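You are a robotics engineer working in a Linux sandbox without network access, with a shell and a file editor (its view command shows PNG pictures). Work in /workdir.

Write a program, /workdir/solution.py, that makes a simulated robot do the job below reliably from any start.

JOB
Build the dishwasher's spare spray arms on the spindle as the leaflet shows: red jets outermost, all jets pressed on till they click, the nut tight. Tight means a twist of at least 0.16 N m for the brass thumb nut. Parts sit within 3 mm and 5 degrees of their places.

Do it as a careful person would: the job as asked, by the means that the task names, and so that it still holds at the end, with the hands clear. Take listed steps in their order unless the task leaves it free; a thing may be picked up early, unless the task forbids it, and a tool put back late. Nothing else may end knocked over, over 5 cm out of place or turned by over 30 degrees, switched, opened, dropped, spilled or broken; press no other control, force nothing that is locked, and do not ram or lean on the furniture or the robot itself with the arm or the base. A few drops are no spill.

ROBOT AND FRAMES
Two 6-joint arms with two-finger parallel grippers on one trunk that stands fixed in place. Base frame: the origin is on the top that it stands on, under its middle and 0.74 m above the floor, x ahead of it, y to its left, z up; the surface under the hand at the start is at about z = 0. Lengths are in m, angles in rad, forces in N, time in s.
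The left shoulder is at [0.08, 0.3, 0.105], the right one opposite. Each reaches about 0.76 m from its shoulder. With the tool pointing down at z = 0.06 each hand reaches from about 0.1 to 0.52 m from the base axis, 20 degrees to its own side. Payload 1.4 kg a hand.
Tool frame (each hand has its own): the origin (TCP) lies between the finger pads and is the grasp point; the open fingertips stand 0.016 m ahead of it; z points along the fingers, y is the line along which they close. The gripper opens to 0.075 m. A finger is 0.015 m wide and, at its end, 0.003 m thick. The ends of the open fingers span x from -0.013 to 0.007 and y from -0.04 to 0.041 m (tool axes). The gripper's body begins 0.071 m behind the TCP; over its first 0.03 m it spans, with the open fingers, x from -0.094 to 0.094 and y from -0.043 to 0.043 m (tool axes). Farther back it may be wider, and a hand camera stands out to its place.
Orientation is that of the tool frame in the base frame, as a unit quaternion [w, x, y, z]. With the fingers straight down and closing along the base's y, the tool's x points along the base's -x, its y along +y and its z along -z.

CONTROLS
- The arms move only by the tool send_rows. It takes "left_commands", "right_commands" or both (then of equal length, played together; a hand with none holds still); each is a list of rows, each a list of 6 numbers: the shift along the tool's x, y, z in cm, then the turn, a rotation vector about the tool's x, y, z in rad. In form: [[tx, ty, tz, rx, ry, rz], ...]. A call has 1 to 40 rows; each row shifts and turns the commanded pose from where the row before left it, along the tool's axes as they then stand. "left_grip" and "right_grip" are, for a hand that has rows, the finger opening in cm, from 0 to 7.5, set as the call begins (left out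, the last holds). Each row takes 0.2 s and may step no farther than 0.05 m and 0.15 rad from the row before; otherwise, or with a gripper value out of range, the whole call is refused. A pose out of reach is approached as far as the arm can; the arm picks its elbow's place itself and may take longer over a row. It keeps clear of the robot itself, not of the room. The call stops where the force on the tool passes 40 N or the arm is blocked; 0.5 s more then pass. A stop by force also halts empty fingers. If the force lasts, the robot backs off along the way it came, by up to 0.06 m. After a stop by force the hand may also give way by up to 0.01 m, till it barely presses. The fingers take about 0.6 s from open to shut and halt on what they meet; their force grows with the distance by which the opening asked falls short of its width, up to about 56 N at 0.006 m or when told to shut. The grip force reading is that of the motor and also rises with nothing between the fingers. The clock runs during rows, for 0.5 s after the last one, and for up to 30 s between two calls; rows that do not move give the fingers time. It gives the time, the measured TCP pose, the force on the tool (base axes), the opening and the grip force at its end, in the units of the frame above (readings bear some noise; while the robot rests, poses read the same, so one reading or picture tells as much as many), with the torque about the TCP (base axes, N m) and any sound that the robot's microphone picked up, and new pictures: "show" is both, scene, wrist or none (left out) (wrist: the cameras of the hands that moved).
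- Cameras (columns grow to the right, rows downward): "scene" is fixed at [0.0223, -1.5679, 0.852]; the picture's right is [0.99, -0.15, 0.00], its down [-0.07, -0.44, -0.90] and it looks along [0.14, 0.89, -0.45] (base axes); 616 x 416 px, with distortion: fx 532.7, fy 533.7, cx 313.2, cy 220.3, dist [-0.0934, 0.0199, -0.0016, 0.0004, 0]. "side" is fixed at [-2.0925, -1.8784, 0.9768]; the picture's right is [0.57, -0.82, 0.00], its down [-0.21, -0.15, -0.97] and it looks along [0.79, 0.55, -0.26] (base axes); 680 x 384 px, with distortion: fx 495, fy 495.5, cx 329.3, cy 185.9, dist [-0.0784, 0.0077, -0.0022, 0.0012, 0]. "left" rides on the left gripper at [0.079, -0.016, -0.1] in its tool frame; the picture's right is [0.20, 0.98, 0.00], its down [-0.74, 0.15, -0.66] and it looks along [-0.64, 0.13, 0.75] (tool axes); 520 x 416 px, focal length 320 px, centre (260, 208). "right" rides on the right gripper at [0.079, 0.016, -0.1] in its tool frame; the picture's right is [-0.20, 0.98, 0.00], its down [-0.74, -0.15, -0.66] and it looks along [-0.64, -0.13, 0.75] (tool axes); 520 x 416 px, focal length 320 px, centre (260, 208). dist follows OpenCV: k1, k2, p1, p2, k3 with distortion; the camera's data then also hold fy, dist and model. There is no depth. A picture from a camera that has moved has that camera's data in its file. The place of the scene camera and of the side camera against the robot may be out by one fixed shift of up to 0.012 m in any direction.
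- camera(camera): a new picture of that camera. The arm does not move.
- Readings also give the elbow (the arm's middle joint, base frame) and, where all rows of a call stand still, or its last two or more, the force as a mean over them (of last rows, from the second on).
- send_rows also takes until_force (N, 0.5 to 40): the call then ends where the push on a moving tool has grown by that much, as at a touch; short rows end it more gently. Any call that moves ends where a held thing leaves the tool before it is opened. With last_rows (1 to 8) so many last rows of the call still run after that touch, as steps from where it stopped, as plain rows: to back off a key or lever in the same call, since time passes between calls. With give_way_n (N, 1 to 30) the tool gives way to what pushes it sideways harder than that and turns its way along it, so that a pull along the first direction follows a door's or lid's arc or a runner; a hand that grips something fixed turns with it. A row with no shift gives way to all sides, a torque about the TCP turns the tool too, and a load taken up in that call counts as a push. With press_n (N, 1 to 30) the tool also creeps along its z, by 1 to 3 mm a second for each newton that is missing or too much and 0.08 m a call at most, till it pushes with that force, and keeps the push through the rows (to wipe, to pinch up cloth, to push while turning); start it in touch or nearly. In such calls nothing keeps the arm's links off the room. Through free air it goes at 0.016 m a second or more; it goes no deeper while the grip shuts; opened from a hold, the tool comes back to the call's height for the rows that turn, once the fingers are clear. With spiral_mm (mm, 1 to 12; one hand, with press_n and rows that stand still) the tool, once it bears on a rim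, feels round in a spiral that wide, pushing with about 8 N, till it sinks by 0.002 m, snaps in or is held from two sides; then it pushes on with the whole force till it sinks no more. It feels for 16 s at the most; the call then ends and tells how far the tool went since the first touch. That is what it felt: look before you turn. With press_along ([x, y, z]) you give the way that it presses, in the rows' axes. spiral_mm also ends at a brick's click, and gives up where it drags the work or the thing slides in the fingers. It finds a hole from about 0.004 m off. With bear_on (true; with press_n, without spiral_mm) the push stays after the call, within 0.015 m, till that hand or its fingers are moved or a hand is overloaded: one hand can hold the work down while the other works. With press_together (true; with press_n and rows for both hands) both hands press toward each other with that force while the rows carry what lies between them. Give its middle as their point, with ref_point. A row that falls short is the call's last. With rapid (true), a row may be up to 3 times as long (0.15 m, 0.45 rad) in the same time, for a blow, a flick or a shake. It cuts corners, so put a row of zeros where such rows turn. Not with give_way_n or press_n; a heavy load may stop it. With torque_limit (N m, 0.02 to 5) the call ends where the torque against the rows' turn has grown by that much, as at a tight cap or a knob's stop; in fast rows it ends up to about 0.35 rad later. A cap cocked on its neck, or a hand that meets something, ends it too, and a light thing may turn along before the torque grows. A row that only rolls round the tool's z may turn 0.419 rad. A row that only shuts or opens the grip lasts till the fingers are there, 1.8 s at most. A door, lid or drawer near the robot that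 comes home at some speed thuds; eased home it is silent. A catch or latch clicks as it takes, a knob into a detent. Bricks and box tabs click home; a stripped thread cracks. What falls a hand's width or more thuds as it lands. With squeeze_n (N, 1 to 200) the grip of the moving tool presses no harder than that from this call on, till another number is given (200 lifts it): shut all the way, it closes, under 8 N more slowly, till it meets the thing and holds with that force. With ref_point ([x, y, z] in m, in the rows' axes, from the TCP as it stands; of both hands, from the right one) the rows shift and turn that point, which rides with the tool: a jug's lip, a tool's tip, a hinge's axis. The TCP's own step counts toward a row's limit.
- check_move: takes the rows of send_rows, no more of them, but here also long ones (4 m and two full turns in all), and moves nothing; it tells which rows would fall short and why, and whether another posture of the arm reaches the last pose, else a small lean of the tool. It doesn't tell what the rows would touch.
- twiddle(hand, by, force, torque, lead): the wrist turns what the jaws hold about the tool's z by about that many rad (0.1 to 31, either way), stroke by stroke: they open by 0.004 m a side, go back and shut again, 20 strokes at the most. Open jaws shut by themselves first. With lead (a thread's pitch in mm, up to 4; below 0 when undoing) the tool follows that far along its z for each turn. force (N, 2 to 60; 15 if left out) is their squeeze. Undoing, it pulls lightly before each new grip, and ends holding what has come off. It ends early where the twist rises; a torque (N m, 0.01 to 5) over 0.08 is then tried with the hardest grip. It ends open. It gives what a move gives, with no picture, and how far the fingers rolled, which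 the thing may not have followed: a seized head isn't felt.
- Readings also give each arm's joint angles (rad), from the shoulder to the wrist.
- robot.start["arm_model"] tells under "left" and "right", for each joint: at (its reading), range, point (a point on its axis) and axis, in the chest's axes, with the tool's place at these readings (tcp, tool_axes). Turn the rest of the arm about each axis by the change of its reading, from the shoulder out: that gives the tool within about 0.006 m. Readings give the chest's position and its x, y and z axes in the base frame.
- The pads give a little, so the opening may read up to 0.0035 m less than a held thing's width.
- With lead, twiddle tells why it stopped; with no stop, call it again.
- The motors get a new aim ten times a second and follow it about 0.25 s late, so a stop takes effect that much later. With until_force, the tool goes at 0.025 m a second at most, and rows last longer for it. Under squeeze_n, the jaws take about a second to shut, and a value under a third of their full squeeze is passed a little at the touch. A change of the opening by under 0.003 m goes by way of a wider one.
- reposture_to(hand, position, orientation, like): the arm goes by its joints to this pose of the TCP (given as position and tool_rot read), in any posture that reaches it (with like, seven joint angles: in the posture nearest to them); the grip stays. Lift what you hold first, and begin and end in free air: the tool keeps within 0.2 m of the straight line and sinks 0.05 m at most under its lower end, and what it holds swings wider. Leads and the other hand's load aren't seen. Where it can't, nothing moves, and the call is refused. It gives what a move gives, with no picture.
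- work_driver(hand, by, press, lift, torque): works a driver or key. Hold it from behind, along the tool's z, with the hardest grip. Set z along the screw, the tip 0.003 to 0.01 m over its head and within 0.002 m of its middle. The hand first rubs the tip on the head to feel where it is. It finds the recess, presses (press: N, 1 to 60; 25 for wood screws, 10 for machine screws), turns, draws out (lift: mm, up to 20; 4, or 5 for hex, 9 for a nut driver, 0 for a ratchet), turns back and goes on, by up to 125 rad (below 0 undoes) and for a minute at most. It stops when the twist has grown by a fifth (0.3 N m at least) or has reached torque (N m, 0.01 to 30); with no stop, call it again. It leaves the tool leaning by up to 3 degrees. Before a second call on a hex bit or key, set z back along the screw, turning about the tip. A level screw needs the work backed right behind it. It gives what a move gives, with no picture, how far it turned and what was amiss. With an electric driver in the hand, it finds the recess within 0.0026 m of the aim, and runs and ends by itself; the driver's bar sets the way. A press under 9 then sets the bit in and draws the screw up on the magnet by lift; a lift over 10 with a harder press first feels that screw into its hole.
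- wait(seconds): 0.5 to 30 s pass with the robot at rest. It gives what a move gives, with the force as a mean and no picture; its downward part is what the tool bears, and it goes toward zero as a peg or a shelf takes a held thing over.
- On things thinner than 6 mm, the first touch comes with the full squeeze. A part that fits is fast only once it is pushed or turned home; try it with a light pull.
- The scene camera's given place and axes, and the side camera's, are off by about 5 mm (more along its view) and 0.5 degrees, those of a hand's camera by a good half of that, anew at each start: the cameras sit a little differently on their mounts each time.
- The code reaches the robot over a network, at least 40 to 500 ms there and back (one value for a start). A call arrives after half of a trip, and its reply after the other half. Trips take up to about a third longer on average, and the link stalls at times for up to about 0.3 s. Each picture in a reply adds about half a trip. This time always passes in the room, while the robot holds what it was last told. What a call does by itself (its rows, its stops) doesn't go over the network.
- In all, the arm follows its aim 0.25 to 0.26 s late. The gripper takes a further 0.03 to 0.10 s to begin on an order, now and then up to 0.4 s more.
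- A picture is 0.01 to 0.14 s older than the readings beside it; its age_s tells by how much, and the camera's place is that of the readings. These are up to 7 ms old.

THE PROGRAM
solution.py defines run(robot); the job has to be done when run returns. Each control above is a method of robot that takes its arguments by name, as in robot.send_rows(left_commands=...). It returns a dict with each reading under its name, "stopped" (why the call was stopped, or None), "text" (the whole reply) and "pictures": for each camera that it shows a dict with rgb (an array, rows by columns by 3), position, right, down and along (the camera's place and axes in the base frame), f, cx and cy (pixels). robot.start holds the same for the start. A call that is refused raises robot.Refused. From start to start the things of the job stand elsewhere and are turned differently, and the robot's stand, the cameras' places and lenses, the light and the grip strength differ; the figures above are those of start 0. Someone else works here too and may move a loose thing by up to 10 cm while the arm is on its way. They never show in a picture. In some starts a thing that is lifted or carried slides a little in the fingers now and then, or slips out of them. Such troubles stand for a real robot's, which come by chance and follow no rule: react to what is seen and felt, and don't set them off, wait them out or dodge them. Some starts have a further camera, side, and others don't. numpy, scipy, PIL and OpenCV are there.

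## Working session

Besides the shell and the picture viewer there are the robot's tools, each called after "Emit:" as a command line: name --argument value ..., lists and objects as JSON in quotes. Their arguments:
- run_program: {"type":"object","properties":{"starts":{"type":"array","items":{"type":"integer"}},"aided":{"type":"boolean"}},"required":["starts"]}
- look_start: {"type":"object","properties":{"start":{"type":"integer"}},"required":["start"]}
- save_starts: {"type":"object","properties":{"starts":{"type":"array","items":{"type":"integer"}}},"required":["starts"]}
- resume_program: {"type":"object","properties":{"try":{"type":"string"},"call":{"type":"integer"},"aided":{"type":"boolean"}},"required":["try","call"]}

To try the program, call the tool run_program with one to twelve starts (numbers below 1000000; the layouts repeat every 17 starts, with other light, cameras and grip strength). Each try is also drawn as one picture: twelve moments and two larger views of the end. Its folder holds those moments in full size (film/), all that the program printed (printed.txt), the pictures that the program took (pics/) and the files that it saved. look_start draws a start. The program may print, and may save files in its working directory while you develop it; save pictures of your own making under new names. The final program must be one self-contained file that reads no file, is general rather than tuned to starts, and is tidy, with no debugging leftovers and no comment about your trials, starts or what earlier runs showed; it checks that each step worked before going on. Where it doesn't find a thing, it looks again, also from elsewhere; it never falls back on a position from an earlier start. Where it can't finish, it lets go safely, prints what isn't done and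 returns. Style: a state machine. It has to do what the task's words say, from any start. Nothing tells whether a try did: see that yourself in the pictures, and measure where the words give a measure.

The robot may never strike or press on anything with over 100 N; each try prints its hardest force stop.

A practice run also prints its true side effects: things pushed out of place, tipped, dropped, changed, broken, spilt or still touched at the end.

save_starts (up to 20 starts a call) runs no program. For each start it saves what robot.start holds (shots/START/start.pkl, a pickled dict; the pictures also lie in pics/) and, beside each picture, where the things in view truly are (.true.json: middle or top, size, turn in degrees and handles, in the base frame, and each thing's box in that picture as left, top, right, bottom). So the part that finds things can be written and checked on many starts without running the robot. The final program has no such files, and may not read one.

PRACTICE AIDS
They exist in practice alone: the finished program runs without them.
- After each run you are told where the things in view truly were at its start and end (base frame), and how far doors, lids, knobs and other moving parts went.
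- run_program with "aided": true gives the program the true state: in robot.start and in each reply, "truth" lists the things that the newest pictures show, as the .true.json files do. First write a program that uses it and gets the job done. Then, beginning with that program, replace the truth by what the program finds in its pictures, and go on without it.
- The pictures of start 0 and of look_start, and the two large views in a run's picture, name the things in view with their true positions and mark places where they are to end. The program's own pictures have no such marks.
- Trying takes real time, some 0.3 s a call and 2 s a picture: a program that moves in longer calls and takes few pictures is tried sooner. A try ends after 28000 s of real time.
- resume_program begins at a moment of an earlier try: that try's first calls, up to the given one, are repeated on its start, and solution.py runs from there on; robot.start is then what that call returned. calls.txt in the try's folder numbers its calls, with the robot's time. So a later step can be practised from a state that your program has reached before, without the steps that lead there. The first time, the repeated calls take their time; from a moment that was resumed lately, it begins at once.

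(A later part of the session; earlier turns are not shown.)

```bash
cd /workdir; cat mk.sh; cat dev/rec.py; cat dev/runs.py
```

```text
#!/bin/sh
# ./mk.sh final | dev [resume.pkl]
cd /workdir
if [ "$1" = final ]; then cat src/*.py > solution.py; else cat src/*.py dev/rec.py > solution.py; [ -n "$2" ] && sed -i "s|^RESUME=None|RESUME='/workdir/$2'|" solution.py; fi
python3 -m py_compile solution.py && wc -l solution.py


# ======================= DEV ONLY =======================
import pickle as _pk, time as _tm, functools as _ft, traceback as _tb
np.set_printoptions(precision=1,suppress=True,linewidth=200)
_NM={RING:'slide ring',WIDE:'wide wash arm',BUSH:'spacer bush',THIN:'thin rinse arm',NUT:'brass thumb nut',BLUE:'wash jet',RED:'drive jet',YELLOW:'rinse jet'}
_LOG=open('log.txt','w')
def _log(*a): _LOG.write(' '.join(map(str,a))+'\n'); _LOG.flush()
class Recorder:
    def __init__(s,r): s._r=r; s.start=r.start; s.Refused=r.Refused; s.log=[('start',{},s.strip(r.start))]; s.n=0; s.last=r.start; s.truth=[]; s.clock=0
    def strip(s,d): return {k:({c:{a:b for a,b in p.items() if a!='rgb'} for c,p in v.items()} if k=='pictures' else v) for k,v in d.items() if k!='text' or d.get('stopped') or d.get('heard')}
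    def __getattr__(s,name):
        def call(**kw):
            s.n+=1
            try: d=getattr(s._r,name)(**kw)
            except s.Refused as e: s.log.append((name,None,str(e))); raise
            s.log.append((name,{k:(len(v) if k.endswith('commands') else v) for k,v in kw.items()},s.strip(d))); s.last=d; s.clock=d.get('clock',s.clock)
            if d.get('pictures'): s.truth=d.get('truth',[])
            if d.get('heard') or d.get('stopped'): _log('      #%d'%s.n,'HEARD',d.get('heard'),'STOP',d.get('stopped'))
            return d
        return call
    def dump(s): _pk.dump(s.log,open('calls.pkl','wb'))
def _near(rob,kind,centre):
    c=[t for t in rob.truth if t['name']==_NM[kind]]
    if not c: return ''
    t=min(c,key=lambda t:np.linalg.norm(t['centre']-centre)); return 'true-believed %s tilt %s yaw %s'%(1000*(np.array(t['centre'])-centre),t['tilt'],t['yaw'])
def _wrap(cls,name,after):
    f=getattr(cls,name)
    @_ft.wraps(f)
    def g(self,*a,**k):
        r=f(self,*a,**k); after(self,r,*a,**k); return r
    setattr(cls,name,g)
def _state(name):
    f=getattr(Job,name)
    @_ft.wraps(f)
    def g(self):
        _log('#%d t=%.0f cpu=%.0f'%(self.robot.n,self.robot.clock,_tm.process_time()),name.upper()); 
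        if name=='choose' and self.hold is None:
            rb=self.robot; self.robot=None
            for h in self.hands: h.robot=None
            try: _pk.dump(_plain(self),open('job_%03d.pkl'%rb.n,'wb'))
            finally:
                self.robot=rb
                for h in self.hands: h.robot=rb
        r=f(self); p=self.plan
        if name=='choose' and r==self.fetch: _log('   plan',p.thing.kind.name,p.hand.side,'cost %.1f tilt %.2f open %.0f'%(p.cost,p.hold.tilt,p.opening*1e3),'at',p.thing.top*1e3,'yaw %.0f'%np.degrees(p.pick_yaw),'->',p.goal.foot*1e3,'aside'*p.goal.aside)
        if name=='choose' and r==self.turn_arm: _log('   turn',self.turning[0].name,'%.1f'%np.degrees(self.turning[1]))
        if name=='fetch': _log('   ',_near(self.robot,p.thing.kind,p.thing.top-p.thing.kind.height/2*UP))
        return r
    setattr(Job,name,g)
import io as _io
_KINDS={k.name:k for k in PARTS+(SPINDLE,)}
class _P(_pk.Pickler):
    def persistent_id(s,o):
        if isinstance(o,Kind): return ('kind',o.name)
        if isinstance(o,type) and o.__name__ in globals() and globals()[o.__name__] is o and o.__module__==Job.__module__: return ('class',o.__name__)
    def reducer_override(s,o):
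        if type(o).__module__==Job.__module__ and not isinstance(o,(type,Kind)) and hasattr(o,'__dict__') and not callable(o):
            import copyreg; return copyreg._reconstructor,(type(o),object,None),dict(o.__dict__)
        return NotImplemented
class _U(_pk.Unpickler):
    def persistent_load(s,p): return _KINDS[p[1]] if p[0]=='kind' else globals()[p[1]]
def _plain(job):
    j=copy(job); j.window={h:replace(w,rgb=None,tones=None,clear=np.packbits(w.clear>.5)) for h,w in job.window.items()}; b=_io.BytesIO(); _P(b).dump(j); return b.getvalue()
def _restore(path):
    j=_U(_io.BytesIO(_pk.load(open(path,'rb')))).load()
    for w in j.window.values(): w.clear=np.unpackbits(w.clear).reshape(416,520).astype(np.float32)
    return j
for _n in [n for n in 'survey search choose fetch grasp carry find_spot put_down thread check_stack press turn_arm start_nut reach_nut tighten inspect recover give_up upend tumble nudge'.split() if hasattr(Job,n)]: _state(_n)
_wrap(Hand,'settle',lambda h,r,p,*a,**k:_log('      settle #%d z %.0f miss'%(h.robot.n,p[2]*1e3),r*1e3,'sag',(h.sag*1e3).round()))
def _mh(j,r,shot,loose):
    p,R=j.hand.pose(shot.joints); h=j.hold; _log('      held #%d'%j.robot.n,'shift',None if r is None else r@R*1e3,'foot',h.foot*1e3,'w %.1f'%(j.hand.opening*1e3),_near(j.robot,h.kind,p+R@(h.foot+h.kind.height/2*h.axes[:,2])))
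_wrap(Job,'measure_hold',_mh)
def _lk(j,shot):
    b=j.bench; sp=[s for s in b.spindle.sightings if s.joints is shot.joints]
    _log('      look #%d'%j.robot.n,'spindle',[(1e3*(s.at_height(b.spindle.top[2]+s.lift)-b.spindle.top)[:2],round(s.quality,2)) for s in sp],'arms',[(a.name[:4],round(float(np.degrees(b.yaws[a])),1),[(t['yaw'],t['tilt']) for t in j.robot.truth if t['name']==a.name]) for a in b.arms_seen],'new',[(t.kind.name,t.top*1e3) for t in b.things if len(t.sightings)==1 and t.seen_in(shot.joints)])
_wrap(Job,'look',_lk)
_wrap(Job,'regrip_nut',lambda j,r:_log('      regrip #%d z %.1f'%(j.robot.n,j.nut[2]*1e3),r*1e3,'twist before',j.robot.log[-2][2].get(j.hand.side+'_wrist_torque'),'w',j.robot.log[-2][2].get(j.hand.side+'_width')))
_LINKS={}; _GL=[]
_wrap(Hand,'shot',lambda h,r:_LINKS.__setitem__(h.robot.n,r.joints))
_g=Hand.glide
def _glide(h,path,calming=0,opening=None):
    before=h.joints; _g(h,path,calming,opening); _GL.append((h.robot.n,h.side,len(path),calming,before,h.aim,h.sag,h.joints,h.opening))
Hand.glide=_glide
def _sg(j,r,shot):
    g=j.plan.goal; o=''
    if g.nipple:
        a,d=g.nipple; T=[t for t in j.robot.truth if t['name']==a.name]; m=j.bench.nipple(a,d)-NIPPLE*UP
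        if T: o='true-goal %s'%(1e3*(min((np.array(T[0]['centre'][:2]+[r[2]*0+a.seat+a.height-NIPPLE])+s*d*level(np.radians(T[0]['yaw'])) for s in(1,-1)),key=lambda p:np.linalg.norm(p-r))-r))
    else: m=j.bench.axis(j.hold.kind.seat)
    _log('      goal shift',(r-m)*1e3,o)
_wrap(Job,'sight_goal',_sg)
_print=print
def print(*a): _log('!!!',*a); _print(*a)
RESUME=None
def run(robot):
    robot=Recorder(robot)
    try:
        if RESUME:
            job=_restore(RESUME); job.robot=robot; robot.n=int(RESUME.split('_')[-1][:-4])
            for h in job.hands: h.robot=robot
            job.survey=job.choose
        else: job=Job(robot)
        job.run(); _print('clock',robot.clock,'cpu %.0f'%_tm.process_time(),'calls',robot.n)
    except Exception: _log(_tb.format_exc()); raise
    finally: robot.dump(); _pk.dump(_LINKS,open('links.pkl','wb')); _pk.dump(_GL,open('glides.pkl','wb'))
"""helpers to read a dev run: shots with truth, saved jobs"""
import sys; sys.path.insert(0,'dev')
from data import *
import json,io,re
KN={'slide ring':S.RING,'wide wash arm':S.WIDE,'spacer bush':S.BUSH,'thin rinse arm':S.THIN,'brass thumb nut':S.NUT,'wash jet':S.BLUE,'drive jet':S.RED,'rinse jet':S.YELLOW}
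_K={k.name:k for k in S.PARTS+(S.SPINDLE,)}
class U(pickle.Unpickler):
    def persistent_load(s,p): return _K[p[1]] if p[0]=='kind' else getattr(S,p[1])
def job_at(f,n=None):
    L=sorted(glob.glob(f+'/job_*.pkl')); p=L[-1] if n is None else max([x for x in L if int(x[-7:-4])<=n],default=L[0])
    j=U(io.BytesIO(pickle.load(open(p,'rb')))).load()
    for w in j.window.values(): w.clear=np.unpackbits(w.clear).reshape(416,520).astype(np.float32)
    return j
def states(f):
    return [(int(m[1]),m[2]) for m in (re.match(r'#(\d+) t=\d+ cpu=\d+ (\w+)',l) for l in open(f+'/log.txt')) if m]
def pictures(f,hands):
    """yields call number, state, shot, truth, path"""
    log=pickle.load(open(f+'/calls.pkl','rb')); st=states(f); H={h.side:h for h in hands}
    P=sorted((p for p in glob.glob(f+'/pics/*.png') if '/000_' not in p),key=lambda p:int(os.path.basename(p).split('_')[0])); i=0
    links=pickle.load(open(f+'/links.pkl','rb')) if os.path.exists(f+'/links.pkl') else {}
    for n,(name,kw,d) in enumerate(log):
        if n==0 or not isinstance(d,dict): continue
        for side,pic in (d.get('pictures') or {}).items():
            p=P[i]; i+=1; assert side in p,(p,n)
            h=H[side]; ax=h.picture_axes(pic)@h.mount[1].T; seed=np.array(d[side+'_joint angles'])[h.chain.used] if side+'_joint angles' in d else h.joints
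            q=h.chain.inverse(pic['position']-ax@h.mount[0],ax,seed)[0]; h.joints=q
            s=S.Shot(h,cv2.imread(p)[...,::-1].copy(),links.get(n,q+h.bending(q)),d.get(side+'_width',.075),pic['f'],np.array([259.5,207.5])).locate(); s.q=q
            yield n,([x for k,x in st if k<n] or [''])[-1],s,d.get('truth',[]),p
```

```bash
cd /workdir && cat src/e_bench.py
```

```text
# ---------------------------------------------------------------------------- the map of the bench

# The work place, measured from the spindle: the leaflet on its easel, the wall, and the
# stretch of bench between the neighbouring kits.
LEAFLET_FOOT, LEAFLET_HALF_WIDTH, LEAFLET_HEIGHT, LEAFLET_LEAN = 0.149, 0.213, 0.27, np.radians(29)
WALL = 0.355
OWN_STRETCH = (-0.535, 0.385)
# Their room, as blocks that are open to the back: front, right, left, height and lean of the front.
NEIGHBOURS = ((-0.18, 0.395, 9, 0.07, 0), (-0.14, 0.57, 9, 0.14, 0), (0.149, 0.51, 9, 0.27, LEAFLET_LEAN),
              (-0.3, -9, -0.56, 0.12, 0), (0.06, -9, -0.58, 0.27, LEAFLET_LEAN))
BENCH_GRID = np.array(list(product(np.arange(-0.36, 0.34, 0.02), np.arange(-0.52, 0.38, 0.02), [0.015])))
MAT_GRID = np.stack(np.meshgrid(np.arange(-125, 126), np.arange(-225, 226), 0, indexing="ij"), -1)[:, :, 0] * 0.002
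PIXELS = 320                     # about the focal length: turns bearings into pixels


@dataclass(eq=False)
class Sighting:
    """The middle of a thing's top (or a point `lift` above it) in one picture."""
    kind: Kind
    hand: Hand
    joints: np.ndarray
    bearing: np.ndarray
    quality: float
    yaw: float = 0.0
    lift: float = 0.0

    @classmethod
    def of(cls, shot, kind, pixel, quality, yaw=0.0, lift=0.0):
        return cls(kind, shot.hand, shot.joints, (pixel - shot.centre) / shot.focal, quality, yaw, lift)

    def at_height(self, z):
        place, axes = self.hand.camera(self.joints)
        ray = axes @ [*self.bearing, 1]
        return place + ray * (z - place[2]) / min(ray[2], -1e-3)


@dataclass(eq=False)
class Thing:
    """A loose part, or the spindle."""
    kind: Kind
    top: np.ndarray
    yaw: float = 0.0
    sightings: list = field(default_factory=list)
    misses: int = 0

    @property
    def foot(self):
        return self.top - self.kind.height * UP

    @property
    def present(self):
        return self.misses < min(2, len(self.sightings))

    @property
    def score(self):
        return sum(sighting.quality for sighting in self.sightings)

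    def seen_in(self, joints):
        return any(sighting.joints is joints for sighting in self.sightings)

    def overlaps(self, other):
        least = 0.025 if self.kind is other.kind else 0.7 * (self.kind.radius + other.kind.radius)
        return np.linalg.norm((self.top - other.top)[:2]) < least


def part_corners(kind, foot, axes):
    """Points on a part's outside; `axes` has its bar's direction first and its axis last."""
    rim = kind.radius * level(np.linspace(0, 2 * np.pi, 12, endpoint=False))
    points = [rim, rim + kind.height * UP]
    if kind.is_arm:
        length = np.linspace(-kind.half_length, kind.half_length, 25)
        points.append(list(product(length, (-kind.half_width, kind.half_width), (0, kind.height))))
    return foot + np.concatenate(points) @ axes.T


class Bench:
    """Where everything is. Each picture also refines the calibration of the hand that took it."""

    def __init__(self, hands):
        self.hands = hands
        self.things = []
        self.fingertips = {}
        self.spindle = None
        self.mat = None
        self.stack = []          # the kinds that are on the spindle, from the lowest
        self.yaws = {}           # of the arms on the spindle
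        self.jets = {}           # (arm, nipple): the kind of jet that is on it
        self.arms_seen = []      # the arms on the spindle that the last picture showed
        self.unseen = np.ones(len(BENCH_GRID))

    # -- what is known

    def axis(self, z):
        return np.array([*self.spindle.top[:2], z])

    def nipple(self, arm, distance, yaw=None):
        """The top of a nipple of an arm on the spindle."""
        return self.axis(arm.seat + arm.height) + distance * level(self.yaws[arm] if yaw is None else yaw)

    def loose(self, kind=None):
        """The loose parts, the surest first. Of two that overlap, only the surer one counts."""
        kept = []
        for thing in sorted((t for t in self.things if t.present), key=lambda t: (t.misses, -t.score)):
            if not any(thing.overlaps(other) for other in kept):
                kept.append(thing)
        return [t for t in kept if t.kind is not SPINDLE and kind in (None, t.kind)]

    def strike_off(self, thing):
        """A thing is gone from its place, and so are any doubles of it."""
        for other in self.things:
            if other.overlaps(thing) and other is not self.spindle:
                other.misses = np.inf

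    def missing(self, kind):
        """How many of this kind are still to be built in."""
        return kind.count - (self.stack + list(self.jets.values())).count(kind)

    def astray(self, arm):
        """The turn that would bring an arm on the spindle to the leaflet's direction."""
        return wrap(WANTED_YAW[arm] - self.yaws[arm], np.pi)

    def foreseen(self, kind):
        """The bench as it should be when this kind's turn has come."""
        later = copy(self)
        earlier = PARTS[:PARTS.index(kind)]
        later.things = [thing for thing in self.things if thing.kind not in earlier]
        later.stack = [k for k in earlier if not k.is_jet]
        later.yaws = {k: self.yaws[k] + self.astray(k) if k in self.yaws else WANTED_YAW[k] for k in earlier if k.is_arm}
        later.jets = {**self.jets, **{place: k for k in earlier if k.is_jet for place in JET_PLACES[k]}}
        return later

    def inside_mat(self, point):
        """How far this point lies within the mat, and the way across the nearest edge."""
        gaps = np.r_[point[:2] - self.mat[0], self.mat[1] - point[:2]]
        return gaps.min(), gaps.argmin() * np.pi / 2

    def support(self, thing):
        """The height that a thing's foot should have where it lies, and the doubt of that."""
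        if thing.kind is SPINDLE:
            return MAT, 0.0002
        if self.mat is None:
            return 0.002, 0.002
        if thing.kind.is_arm:
            ends = [self.inside_mat(thing.top + side * thing.kind.half_length * level(thing.yaw))[0] for side in (-1, 0, 1)]
            lies_on, lies_off = ends[1] > 0.004, max(ends) < -0.02
        else:
            inside = self.inside_mat(thing.top)[0]
            lies_on, lies_off = inside > 0.003, inside < -thing.kind.radius - 0.003
        return (MAT, 0.0003) if lies_on else (0.0, 0.0003) if lies_off else (0.002, 0.0012)

    # -- taking in pictures

    def detect(self, shot, held=None):
        """All sightings in one picture. It is left masked by what hides the bench."""
        shot.prepare()
        if held is not None:
            shot.hide(held)
        kinds, found = [RING, WIDE, BUSH, THIN, NUT], []
        if self.spindle is None:
            kinds.append(SPINDLE)
        else:
            found += self.sight_spindle(shot)
            self.track_arms(shot)
            self.hide_fixed(shot)
            kinds = [kind for kind in kinds if kind not in self.stack]
        seeds = [(t.kind, t.top) for t in self.things if t.present and t.kind in kinds and shot.sees(shot.project(t.top))]
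        for kind, top, _ in round_candidates(shot, kinds):
            if not any(k is kind and np.linalg.norm(shot.project(top) - shot.project(t)) < 3 for k, t in seeds):
                seeds.append((kind, top))
        fits = [(kind, find_round(shot, kind, top, 0.003)) for kind, top in seeds]
        taken = []
        for kind, (pixel, quality, yaw) in sorted(((k, f) for k, f in fits if f), key=lambda fit: -fit[1][1]):
            if all(np.linalg.norm(pixel - other) > 10 for other in taken):
                taken.append(pixel)
                found.append(Sighting.of(shot, kind, pixel, quality, yaw))
        return found + [Sighting.of(shot, kind, pixel, 0.8) for kind, pixel, _ in find_jets(shot)]

    def sight_spindle(self, shot):
        """The spindle, by its base or by the uppermost part on it."""
        sections = list(SPINDLE_SECTIONS[:2]) + [(k.radius, k.seat, k.seat + k.height) for k in self.stack]
        points, tangents = outline(shot, self.axis(0), sections + [(0.0067, sections[-1][2], 0.099)])
        low, high = (0.0, 0.03) if not self.stack else (sections[-1][1] + 0.004, sections[-1][2] + 1e-4)
        chosen = (points[:, 2] > low) & (points[:, 2] < high)
        anchor = self.axis(0.012 if not self.stack else high)
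        fitted, quality = trace(shot, points[chosen], tangents[chosen], anchor, 0.004, 0.02)
        if quality < 0.55 or shot.steepness(anchor) < 0.4:
            return []
        return [Sighting.of(shot, SPINDLE, shot.project(fitted), quality, lift=anchor[2] - self.spindle.top[2])]

    def track_arms(self, shot):
        """The arms turn freely on the spindle, so every picture of them tells their yaw anew."""
        self.arms_seen = []
        for arm, yaw in self.yaws.items():
            top = self.axis(arm.seat + arm.height)
            for span, needed in ((10, 0.45), (90, 0.6)):
                found, score = bar_yaw(shot, arm, top, yaw + np.radians(np.arange(-span, span, span / 90 + 0.2)))
                others = [abs(wrap(found - y, np.pi)) for k, y in self.yaws.items() if k is not arm]
                if score > needed and abs(found - yaw) < np.radians(span - 1) and (span == 10 or min(others, default=1) > 0.3):
                    self.yaws[arm] = found
                    self.arms_seen.append(arm)
                    break

    def hide_fixed(self, shot):
        across, up = np.meshgrid(np.linspace(-1, 1, 9) * LEAFLET_HALF_WIDTH, np.linspace(0, LEAFLET_HEIGHT, 9))
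        shot.hide(self.axis(0) + np.stack([LEAFLET_FOOT + up * np.tan(LEAFLET_LEAN), across, up], -1).reshape(-1, 3))
        sections = list(SPINDLE_SECTIONS[1:]) + [(k.radius, k.seat, k.seat + k.height) for k in self.stack]
        for radius, low, high in sections:
            shot.hide(np.vstack([circle(self.axis(z), radius + 0.001, count=12)[0] for z in (low, high)]))
        for arm, yaw in self.yaws.items():
            corners = product(np.linspace(-1, 1, 13) * arm.half_length, np.array([-1, 1]) * (arm.half_width + 0.005),
                              (arm.seat, arm.seat + arm.height + 0.008))
            shot.hide(self.axis(0) + np.array(list(corners)) @ rotation(yaw * UP).T)

    def note(self, sighting, gate):
        """Books a sighting with the nearest thing of its kind, or as a new thing."""
        if sighting.kind is SPINDLE and self.spindle is not None:
            self.spindle.sightings.append(sighting)
            return
        top = sighting.at_height(sighting.kind.height + 0.002)
        if self.spindle is not None:
            x, y, _ = top - self.spindle.top
            if x > WALL or not OWN_STRETCH[0] < y < OWN_STRETCH[1]:
                return
        near = [(np.linalg.norm(sighting.at_height(t.top[2]) - t.top), t) for t in self.things
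                if t.kind is sighting.kind and t.misses < np.inf and not t.seen_in(sighting.joints)]
        distance, thing = min(near, key=lambda pair: pair[0], default=(np.inf, None))
        if distance > gate:
            thing = Thing(sighting.kind, top)
            self.things.append(thing)
        thing.sightings.append(sighting)
        thing.misses = 0
        thing.top[:2] += (sighting.at_height(thing.top[2]) - thing.top)[:2] / len(thing.sightings)
        yaws = np.array([s.yaw for s in thing.sightings[-9:]])
        thing.yaw = yaws[::-1][np.abs(wrap(yaws[::-1, None] - yaws, np.pi)).sum(1).argmin()]

    def observe(self, shot, held=None, adjust=True):
        """Books what a picture shows, and what it should have shown but doesn't."""
        for sighting in self.detect(shot, held):
            top = sighting.at_height(0.015)
            self.note(sighting, 0.003 + 0.009 * np.linalg.norm(top - shot.place) / max(shot.steepness(top), 0.3))
        for thing in self.loose():
            if shot.shows(circle(thing.top, thing.kind.radius + 0.01)[0]).all() and not thing.seen_in(shot.joints):
                thing.misses += 1
        self.unseen[shot.shows(self.axis(0) + BENCH_GRID)] *= 0.2
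        if adjust:
            self.adjust(2)

    def survey(self, shots):
        """Builds the map from the first pictures. True if they show the spindle."""
        for hand in self.hands:
            self.fingertips[hand] = find_fingertips([s for s in shots if s.hand is hand])
            if self.fingertips[hand] is not None:
                self.fingertips[hand] = (self.fingertips[hand] - shots[0].centre) / shots[0].focal
        self.things, sightings = [], []
        for shot in shots:
            sightings += self.detect(shot)
            shot.forget()
        for gate, with_jets in ((0.09, False), (0.04, False), (0.02, True), (0.012, True), (0.008, True)):
            self.things = []
            for sighting in sorted(sightings, key=lambda s: -s.quality):
                if with_jets or not sighting.kind.is_jet:
                    self.note(sighting, gate)
            self.adjust(5, looseness=gate / 0.006)
        self.spindle = max((t for t in self.things if t.kind is SPINDLE), key=lambda t: t.score, default=None)
        if self.spindle is None or len(self.spindle.sightings) < 3:
            self.spindle = None
            return False
        self.things, self.spindle.sightings = [self.spindle], []
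        votes = 0
        for shot in shots:
            self.observe(shot, adjust=False)
            votes = votes + self.mat_votes(shot)
            shot.forget()
        self.fit_mat(votes)
        self.adjust(4)
        return True

    def mat_votes(self, shot):
        points = self.axis(MAT) + MAT_GRID
        pixels = shot.project(points)
        return (shot.sees(pixels) & (shot.steepness(points) > 0.6)) * np.where(is_mat(sample(shot.rgb, pixels)), 3, -1)

    def fit_mat(self, votes):
        """The mat's edges: going out from the spindle, where the votes for its colour end."""
        edges = []
        for profile in (votes[:, 75:-75].sum(1), votes[75:-75].sum(0)):
            middle = len(profile) // 2
            edges.append([-np.cumsum(profile[middle::-1]).argmax() - 0.5, np.cumsum(profile[middle:]).argmax() + 0.5])
        self.mat = self.spindle.top[:2] + 0.002 * np.array(edges).T

    # -- least squares over all sightings

    def hand_misfit(self, hand, error, joints, points, bearings):
        """How badly a calibration explains a hand's sightings (in pixels), its fingertips and its first pose."""
        place, axes = hand.camera(joints, error)
        local = np.einsum("ni,nij->nj", points - place, axes)
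        misfit = PIXELS * (local[:, :2] / local[:, 2:] - bearings)
        home = hand.chain.home
        priors = [error / ERROR_SPREAD, (hand.pose(home + hand.bending(home), error)[0] - hand.chain.tcp) / 0.003]
        if self.fingertips.get(hand) is not None:
            mount, turn = hand.camera_in_tool(error)
            tips = (FINGERTIPS - mount) @ turn
            priors.append(2 * PIXELS * (tips[:, :2] / tips[:, 2:] - self.fingertips[hand]).ravel())
        slopes = PIXELS * (axes[:, :, :2].swapaxes(1, 2) - local[:, :2, None] / local[:, 2:, None] * axes[:, None, :, 2])
        return misfit, np.concatenate(priors), slopes / local[:, 2:, None]

    def adjust(self, rounds, looseness=1.0):
        """Fits both hands' calibrations and all things' places to all sightings."""
        things, size = [t for t in self.things if t.sightings], len(ERROR_SPREAD)
        first = size * len(self.hands)
        for _ in range(rounds):
            normal, right = np.diag(np.r_[np.zeros(first), np.full(3 * len(things), 100.0)]), np.zeros(first + 3 * len(things))
            for i, thing in enumerate(things):
                height, doubt = self.support(thing)
                normal[first + 3 * i + 2, first + 3 * i + 2] += doubt ** -2
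                right[first + 3 * i + 2] += (height - thing.foot[2]) * doubt ** -2
            for h, hand in enumerate(self.hands):
                own = [(i, s) for i, thing in enumerate(things) for s in thing.sightings if s.hand is hand]
                data = (np.reshape([s.joints for _, s in own], (-1, 6)),
                        np.reshape([things[i].top + s.lift * UP for i, s in own], (-1, 3)),
                        np.reshape([s.bearing for _, s in own], (-1, 2)))
                misfit, priors, slopes = self.hand_misfit(hand, hand.error, *data)
                spread = looseness * np.array([0.6 if s.kind.is_jet else 1.0 for _, s in own])[:, None]
                weight = 1 / np.sqrt(spread ** 2 + 0.3 * (misfit ** 2).sum(1, keepdims=True))
                values = np.r_[(misfit * weight).ravel(), priors]
                matrix = np.zeros((len(values), len(right)))
                for j, nudge in enumerate(1e-6 * np.eye(size)):
                    other, other_priors, _ = self.hand_misfit(hand, hand.error + nudge, *data)
                    matrix[:, size * h + j] = 1e6 * (np.r_[(other * weight).ravel(), other_priors] - values)
                for n, (i, _) in enumerate(own):
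                    matrix[2 * n:2 * n + 2, first + 3 * i:first + 3 * i + 3] = slopes[n] * weight[n]
                normal += matrix.T @ matrix
                right -= matrix.T @ values
            step = np.linalg.solve(normal, right)
            for h, hand in enumerate(self.hands):
                hand.error = hand.error + step[size * h:size * (h + 1)]
            for thing, shift in zip(things, step[first:].reshape(-1, 3)):
                thing.top = thing.top + shift
```

```bash
cd /workdir && cat src/f_plan.py
```

```text
# ---------------------------------------------------------------------------- keeping clear

class Body:
    """A hand, and the part in it, as balls."""
    WRIST = np.array([(-0.105, 0, -0.165), (-0.044, 0, -0.19), (-0.044, 0, -0.24)])   # tool frame, at no roll

    def __init__(self, hand, opening, hold=None):
        x, z, thickness = polyline(FINGER, np.array([0.007, 0.007, 1])).T
        balls = [np.c_[x, side * (opening / 2 + share * thickness), z, 0 * x] for side in (-1, 1) for share in (0, 1)]
        balls.append(list(product(np.linspace(-0.082, -0.006, 6), np.linspace(-0.03, 0.03, 4), [-0.084], [0.014])))
        camera = hand.mount[0] - 0.015 * hand.mount[1][:, 2]
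        balls.append(np.insert(np.linspace([-0.01, 0, -0.12], camera, 9), 3, 0.009, axis=1))
        balls.append([(*camera, 0.021), (-0.044, 0, -0.11, 0.036), (-0.044, 0, -0.15, 0.036)])
        if hold is not None:
            balls.append(np.insert(hold.corners(), 3, 0.003, axis=1))
        balls = np.concatenate(balls)
        self.hand, self.centres, self.sizes = hand, balls[:, :3], np.r_[balls[:, 3], [0.043] * len(self.WRIST)]

    def at(self, joints):
        pieces = []
        for centres, angles in ((self.centres, joints), (self.WRIST, joints * [1, 1, 1, 1, 1, 0])):
            position, axes = self.hand.planned(angles)
            pieces.append(position[..., None, :] + centres @ axes.swapaxes(-1, -2))
        return np.concatenate(pieces, -2), self.sizes


class Obstacles:
    """All that a hand may hit, taken as solid down to the bench; so the way straight up is always free."""

    def __init__(self, bench, hand, without=None, yaws=None):
        self.prisms = []
        for thing in bench.loose():
            if thing is not without:
                self.add_part(thing.kind, thing.top, thing.yaw)
        self.add(bench.axis(0.009), 0.045)
        self.add(bench.axis(0.029), 0.021)
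        self.add(bench.axis(SPINDLE_TIP), 0.0067)
        for kind in bench.stack:
            if kind is without:
                continue
            yaw = (yaws or bench.yaws).get(kind, 0.0)
            self.add_part(kind, bench.axis(kind.seat + kind.height), yaw)
            for (arm, distance), jet in bench.jets.items():
                if arm is kind:
                    self.add(bench.nipple(arm, distance, yaw) + (jet.height - NIPPLE) * UP, jet.radius)
        self.add((0, 0, 0.08), 0.05)
        self.add((-0.01, 0, 0.8), 0.03)
        for other in bench.hands:
            x, y, _ = other.chain.shoulder
            self.add((x, y, 0.012), 0.04, (0, 0.075))
            self.add((x, y, 0.16 if other is hand else 0.5), 0.05 if other is hand else 0.08)
        self.prisms = np.array(self.prisms, np.float32)
        self.origin = bench.axis(0)
        self.blocks = [(LEAFLET_FOOT, -LEAFLET_HALF_WIDTH, LEAFLET_HALF_WIDTH, LEAFLET_HEIGHT, LEAFLET_LEAN),
                       (WALL, -9, 9, 9, 0), *NEIGHBOURS]

    def add(self, top, radius, half=(0, 0)):
        """An upright prism: all within `radius` of the line from top - half to top + half."""
        self.prisms.append((*top, radius, *half[:2]))

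    def add_part(self, kind, top, yaw):
        self.add(top, kind.radius)
        if kind.is_arm:
            self.add(top - NIPPLE * UP, kind.half_width, (kind.half_length - kind.half_width / 2) * level(yaw))
            self.add(top, 0.004, kind.nipples[-1] * level(yaw))

    @staticmethod
    def outside(*gaps):
        """The distance to a corner, from the distances beyond its faces."""
        return np.sqrt(sum(np.maximum(gap, 0) ** 2 for gap in gaps)) + np.minimum(np.maximum.reduce(gaps), 0)

    def clearance(self, centres, sizes, floor=False, lift=0.0):
        """For each set of balls, how near they come to anything, up to 0.05 m."""
        x, y, z = np.ascontiguousarray(np.moveaxis(centres + lift * UP, -1, 0), np.float32)
        sizes = np.float32(sizes)
        low, high = ([extreme(a + sign * (sizes + 0.05), initial=-sign * 9) for a in (x, y, z)]
                     for extreme, sign in ((np.min, -1), (np.max, 1)))
        nearest = z - MAT if floor else np.full_like(z, 9)
        for px, py, top, radius, hx, hy in self.prisms:
            if top > low[2] and low[0] < px + abs(hx) + radius and px - abs(hx) - radius < high[0] \
                    and low[1] < py + abs(hy) + radius and py - abs(hy) - radius < high[1]:
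                dx, dy = x - px, y - py
                share = np.clip((dx * hx + dy * hy) / (hx * hx + hy * hy + np.float32(1e-12)), -1, 1)
                dx, dy = dx - share * hx, dy - share * hy
                nearest = np.minimum(nearest, self.outside(np.sqrt(dx * dx + dy * dy) - radius, z - top))
        x, y = x - np.float32(self.origin[0]), y - np.float32(self.origin[1])
        for front, right, left, height, lean in self.blocks:
            before = (front - x) * float(np.cos(lean)) + z * float(np.sin(lean))
            nearest = np.minimum(nearest, self.outside(before, np.maximum(right - y, y - left), z - height))
        return np.minimum((nearest - sizes).min(-1), 0.05)


def column(body, obstacles, position, axes, seed=None):
    """Postures from a pose straight up, till the hand is well clear or can go no higher."""
    joints, room = body.hand.solve(position + np.arange(13)[:, None] * 0.01 * UP, np.broadcast_to(axes, (13, 3, 3)), seed)
    enough = (obstacles.clearance(*body.at(joints), floor=True) > 0.03)[:-1] | (room[1:] < 0.03)
    return joints[:np.append(enough, True).argmax() + 1]


def route(body, obstacles, start, end):
    """Corners of a clear way between two postures, by way of raised ones. None if there is none."""
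    chain = body.hand.chain

    def raised(joints):
        steps = [amount * np.array([0, *way, 0, 0]) for amount in (0.12, 0.25, 0.4, 0.6)
                 for way in ((-1, 0, 0), (-1, 0, 1), (-1, 0.7, 0), (0, -1, 1))]
        return [joints] + [np.clip(joints + step, chain.low + 0.05, chain.high - 0.05) for step in steps]

    def gaps(path):
        return obstacles.clearance(*body.at(path), floor=True)

    def cost(a, b, least):
        clear = gaps(polyline([a, b], 0.035))
        crowding = np.sum(np.maximum(0.03 - clear, 0) ** 2) / 0.02 ** 2
        return np.linalg.norm(b - a) + crowding if clear.min() > least else np.inf

    lows = [min(0.006, gaps(joints) - 0.002) for joints in (start, end)]
    outs, ins = ([(cost(joints, via, least), via) for via in raised(joints)] for joints, least in zip((start, end), lows))
    best, way = np.inf, None
    pairs = [(first + second, np.linalg.norm(a - b), a, b) for first, a in outs for second, b in ins]
    for ends, length, a, b in sorted(pairs, key=lambda pair: pair[0] + pair[1]):
        if ends + length > best - 0.05 or ends == np.inf:
            break
        total = ends + cost(a, b, min(lows))
        if total < best:
            best, way = total, [start, a, b, end]
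    return way


# ---------------------------------------------------------------------------- choosing grasps

GRASP_POINT = np.array([0.0, 0.0, 0.014])     # near the fingers' ends; it goes on the part's axis
TILTS = (0.0, 0.15, 0.3, 0.45, 0.6, 0.72)
YAWS = np.radians(np.arange(0, 360, 15))
STROKE = 6                                    # of the nut, in steps of YAWS
HOVER = 0.04
ROOMY, SNUG = 0.014, 0.008                    # how much wider than a part the fingers open


@dataclass(eq=False)
class Hold:
    """How a part sits in a hand: its foot and its axes in the tool frame."""
    kind: Kind
    foot: np.ndarray
    axes: np.ndarray
    tilt: float

    @classmethod
    def planned(cls, kind, tilt, skew=0.0, higher=0.0, outward=0.0):
        tool = tool_axes(skew, tilt)
        height = kind.grip + higher + 0.007 * abs(np.sin(tilt)) + 0.002 * np.cos(tilt)
        return cls(kind, GRASP_POINT - np.array([outward, 0, height]) @ tool, tool.T, tilt)

    @property
    def tilt_cost(self):
        return 0.8 * self.tilt ** 2 + 4 * max(self.tilt - 0.55, 0)

    def tool_pose(self, foot, yaw):
        """Where the tool has to be for the part to stand upright there."""
        axes = rotation(np.multiply.outer(yaw, UP)) @ self.axes.T
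        return foot - axes @ self.foot, axes

    def yaw(self, axes):
        """How the part is turned while the tool has these axes."""
        bar = axes @ self.axes[:, 0]
        return np.arctan2(bar[1], bar[0])

    def corners(self):
        return part_corners(self.kind, self.foot, self.axes)


@dataclass(eq=False)
class Goal:
    """Where a part's foot is to go, and from how far above it is lowered."""
    foot: np.ndarray
    hover: float
    yaw: float = None        # wanted of an arm
    nipple: tuple = None     # (arm, distance) for a jet
    aside: bool = False      # only put down on the mat


@dataclass(eq=False)
class Plan:
    cost: float
    hand: Hand
    thing: Thing
    goal: Goal
    hold: Hold
    opening: float
    pick_yaw: float
    place_yaw: float


def goals_for(bench, kind):
    if kind.is_jet:
        return [Goal(bench.nipple(*place) - NIPPLE * UP, NIPPLE + 0.016, nipple=place)
                for place in JET_PLACES[kind] if place not in bench.jets]
    return [Goal(bench.axis(kind.seat), SPINDLE_TIP + 0.013 - kind.seat, WANTED_YAW.get(kind))]


def postures(hand, holds, foot, yaws, hover):
    """For each hold at each yaw: the joints, and a cost that is infinite where the hand can't be there and above."""
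    position, axes = (np.array(part) for part in zip(*(hold.tool_pose(foot, yaws) for hold in holds)))
    joints, costs = np.zeros(position.shape[:2] + (6,)), np.full(position.shape[:2], np.inf)
    away = position - hand.chain.shoulder
    distance = np.linalg.norm(away[..., :2], axis=-1)
    near = (distance < 0.68) & (np.abs(wrap(heading_of(axes) - np.arctan2(away[..., 1], away[..., 0]))) < 2.3)
    if near.any():
        both, room = hand.solve(np.stack([position[near], position[near] + hover * UP]), np.stack([axes[near]] * 2))
        joints[near], room = both[0], room.min(0)
        strain = 0.04 * both[0, :, 5] ** 2 + 8 * np.maximum(distance[near] - 0.4, 0) ** 2 + 20 * np.maximum(0.17 - distance[near], 0)
        costs[near] = np.where(room > 0.035, 0.02 / np.maximum(room, 0.035) + strain, np.inf)
    return joints, costs


def with_crowding(joints, costs, body, obstacles, lift=0.0):
    """These costs, raised where the hand comes near something and infinite where it would touch."""
    costs, reached = costs.copy(), costs < np.inf
    clear = obstacles.clearance(*body.at(joints[reached]), lift=lift)
    costs[reached] += np.where(clear > 0.0025, (0.008 / np.maximum(clear, 0.0025)) ** 2, np.inf)
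    return costs


def grasps(kind):
    return list(product(TILTS, (-0.4, -0.2, 0.0, 0.2, 0.4) if kind.is_arm else (0.0,)))


class Picks:
    """The ways in which one hand could pick one thing up."""

    def __init__(self, bench, hand, thing):
        self.bench, self.hand, self.thing = bench, hand, thing
        kind, self.yaws = thing.kind, YAWS
        inside, across_edge = bench.inside_mat(thing.top)
        if kind.is_arm:
            self.yaws = thing.yaw + np.array([0, np.pi])
        elif -kind.radius - 0.001 < inside < 0.001:     # it leans on the mat's edge; the pads set it upright
            self.yaws = across_edge + np.pi / 2 + np.add.outer([0, np.pi], [-0.25, 0, 0.25]).ravel()
        higher = max(0.0, MAT - thing.foot[2]) if inside > -kind.radius - 0.015 else 0.0
        self.styles = [(0.0, higher, ROOMY), (1.0, higher, SNUG)]
        if not kind.is_jet and kind is not RING:
            self.styles.append((1.0, 0.011 - kind.grip, ROOMY))
        self.holds = {higher: [Hold.planned(kind, tilt, skew, higher) for tilt, skew in grasps(kind)]
                      for _, higher, _ in self.styles}
        self.postures = {higher: postures(hand, holds, thing.foot, self.yaws, HOVER) for higher, holds in self.holds.items()}

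    def hidden(self, joints, obstacles):
        """Whether something stands between the thing and the camera, while the hand is above it."""
        camera = self.hand.camera(joints)[0] + HOVER * UP
        line = self.thing.top + np.linspace(0.1, 0.9, 17)[:, None] * (camera - self.thing.top)[..., None, :]
        return obstacles.clearance(line, 0.008) < 0

    def options(self, arm_yaws=None):
        """For each grasp the best way: its cost, the hold, the opening and the yaw."""
        thing, obstacles = self.thing, Obstacles(self.bench, self.hand, self.thing, arm_yaws)
        covered = obstacles.clearance(part_corners(thing.kind, thing.foot, rotation(thing.yaw * UP)), 0.006, lift=0.036) < 0
        options = []
        for extra, higher, gap in self.styles:
            opening = 2 * thing.kind.radius + gap
            costs = with_crowding(*self.postures[higher], Body(self.hand, opening), obstacles) + (np.inf if covered else extra)
            costs = costs + 2 * self.hidden(self.postures[higher][0], obstacles)
            options.append([(row.min() + hold.tilt_cost, hold, opening, self.yaws[row.argmin()])
                            for row, hold in zip(costs, self.holds[higher])])
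        return [min(styles, key=lambda option: option[0]) for styles in zip(*options)]


def place_options(bench, hand, holds, goal, without=None):
    """For each hold: the cost of bringing the part to a goal so, and the best yaw."""
    kind = holds[0].kind
    yaws = YAWS + (goal.yaw or 0.0)
    costs = with_crowding(*postures(hand, holds, goal.foot, yaws, goal.hover), Body(hand, 2 * kind.radius + ROOMY),
                          Obstacles(bench, hand, without), 0.0 if goal.aside else 0.008)
    if goal.yaw is not None:
        astray = np.abs(wrap(YAWS, np.pi))
        costs = costs + np.where(astray < 0.01, 0, np.inf if goal.aside else 3 + 2 * astray)
    if kind is NUT and not goal.aside:
        costs = np.max([np.roll(costs, step, axis=1) for step in range(STROKE + 1)], axis=0)
    return [(row.min(), yaws[row.argmin()]) for row in costs]


def carries(bench, things, goals):
    """The best plan for each thing to each goal, by one hand; its cost is infinite if there is none."""
    holds = [Hold.planned(things[0].kind, tilt, skew) for tilt, skew in grasps(things[0].kind)]
    plans = {}
    for hand in bench.hands:
        picks = {thing: Picks(bench, hand, thing).options() for thing in things}
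        for goal in goals:
            places = place_options(bench, hand, holds, goal, things[0] if len(things) == 1 else None)
            for thing in things:
                options = [Plan(first + second, hand, thing, goal, *pick, place_yaw)
                           for (first, *pick), (second, place_yaw) in zip(picks[thing], places)]
                plans[thing, goal] = min(options + [plans.get((thing, goal), options[0])], key=lambda plan: plan.cost)
    return plans


def plan_fitting(bench, things, goals):
    """The first carry of the best pairing of things with goals."""
    plans = carries(bench, things, goals)
    count = min(len(things), len(goals))
    pairings = [[plans[pair] for pair in zip(chosen, order)]
                for chosen in combinations(things, count) for order in permutations(goals, count)]
    return min(min(pairings, key=lambda pairing: sum(min(plan.cost, 30) for plan in pairing)), key=lambda plan: plan.cost)


def free_spots(bench, kind, without=None):
    """Goals on the mat with room around them, now and when the kind's turn comes; the handiest first."""
    xs, ys = (np.arange(low + 0.025, high - 0.025, 0.025) for low, high in bench.mat.T)
    spots = np.array(list(product(xs, ys, [MAT])))
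    yaw = np.pi / 2 if kind.is_arm else 0.0
    corners = part_corners(kind, spots[:, None], rotation(yaw * UP))
    room = np.min([Obstacles(state, bench.hands[0], without).clearance(corners, 0.0)
                   for state in (bench, bench.foreseen(kind))], axis=0)
    reach = np.array([np.linalg.norm((spots - hand.chain.shoulder)[:, :2], axis=1) for hand in bench.hands])
    crowded = np.maximum(0.13 - np.linalg.norm(spots - bench.axis(MAT), axis=1), 0)
    goals = []
    for i in np.argsort(np.maximum(reach.max(0), 0.45) + np.maximum(reach.min(0), 0.36) + 2 * crowded - 5 * room):
        if room[i] > 0.015 and all(np.linalg.norm(spots[i] - goal.foot) > 0.04 for goal in goals):
            goals.append(Goal(spots[i], HOVER, yaw if kind.is_arm else None, aside=True))
    return goals


def plan_relay(bench, thing, nipple=None):
    """A carry to a spot from which a hand can take the thing on to its place, when its turn comes."""
    later = bench.foreseen(thing.kind)
    later.things = [other for other in later.things if other is not thing]
    goals = [goal for goal in goals_for(later, thing.kind) if nipple in (None, goal.nipple)]
    best = None
    for spot in free_spots(bench, thing.kind, thing)[:8]:
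        first = carries(bench, [thing], [spot])[thing, spot]
        if first.cost < np.inf:
            there = Thing(thing.kind, spot.foot + thing.kind.height * UP, spot.yaw or 0.0)
            second = min(plan.cost for plan in carries(later, [there], goals).values())
            first.cost += second
            if best is None or first.cost < best.cost:
                best = first
            if second < 1.3:
                break
    return best if best is not None and best.cost < np.inf else None


def plan_turn(bench, arm, angle):
    """A hand and a hold for turning an arm on the spindle between loosely closed fingers."""
    places = (np.array(arm.nipples[1:]) + arm.nipples[:-1]) / 2
    holds = [Hold.planned(arm, tilt, skew, outward=outward)
             for tilt in TILTS for skew in (0.0, np.pi) for outward in places if outward]
    yaws = bench.yaws[arm] + np.linspace(0, angle, 5)
    options = []
    for hand in bench.hands:
        costs = with_crowding(*postures(hand, holds, bench.axis(arm.seat), yaws, 0.03),
                              Body(hand, 2 * arm.half_width + ROOMY), Obstacles(bench, hand, arm))
        options += [(row.max() + hold.tilt_cost, hand, hold) for row, hold in zip(costs, holds)]
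    cost, hand, hold = min(options, key=lambda option: option[0])
    return (hand, hold) if cost < np.inf else None


def plan_unblocking(bench, things):
    """Turns of the arms on the spindle that let a hand get at one of these things, or None."""
    angles = np.radians([0, 20, -20, 40, -40, 65, -65, 90])
    picks = [Picks(bench, hand, thing) for hand in bench.hands for thing in things]
    best, least = None, np.inf
    for turns in sorted(product(angles, repeat=len(bench.yaws)), key=lambda t: np.abs(t).sum() + np.count_nonzero(t))[1:]:
        effort = 2 * (np.abs(turns).sum() + np.count_nonzero(turns))
        if effort > least:
            break
        yaws = {arm: yaw + turn for (arm, yaw), turn in zip(bench.yaws.items(), turns)}
        cost = effort + min(option[0] for ways in picks for option in ways.options(yaws))
        if cost < least:
            best, least = yaws, cost
    return best


def plan_view(bench, window, points, weights, seed):
    """Of many random postures, the clear one whose picture should show the most of these points."""
    low, high = [-1.6, -0.6, 0.5, 0.6, 1.1, -1.9], [1.6, 1.2, 2.2, 1.45, 2.0, 1.9]
    joints = np.random.default_rng(seed).uniform(low, high, (1500, 6))
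    options = []
    for hand in bench.hands:
        place, axes = hand.camera(joints)
        handy = np.flatnonzero((axes[:, 2, 2] < -0.55) & (place[:, 2] > 0.17) & (place[:, 2] < 0.36))
        gains = [weights @ replace(window[hand], place=place[i], axes=axes[i]).shows(points) for i in handy]
        best = handy[np.argsort(gains)[::-1][:60]]
        obstacles = Obstacles(bench, hand)
        for i in best[obstacles.clearance(*Body(hand, OPEN).at(joints[best]), floor=True) > 0.035][:10]:
            shown = np.flatnonzero(replace(window[hand], place=place[i], axes=axes[i]).shows(points))
            lines = points[shown, None] + np.linspace(0.12, 0.8, 12)[:, None] * (place[i] - points[shown, None])
            options.append((weights[shown] @ (obstacles.clearance(lines, 0.0) > 0), hand, joints[i]))
    return max(options, key=lambda option: option[0])[1:] if options else None
```

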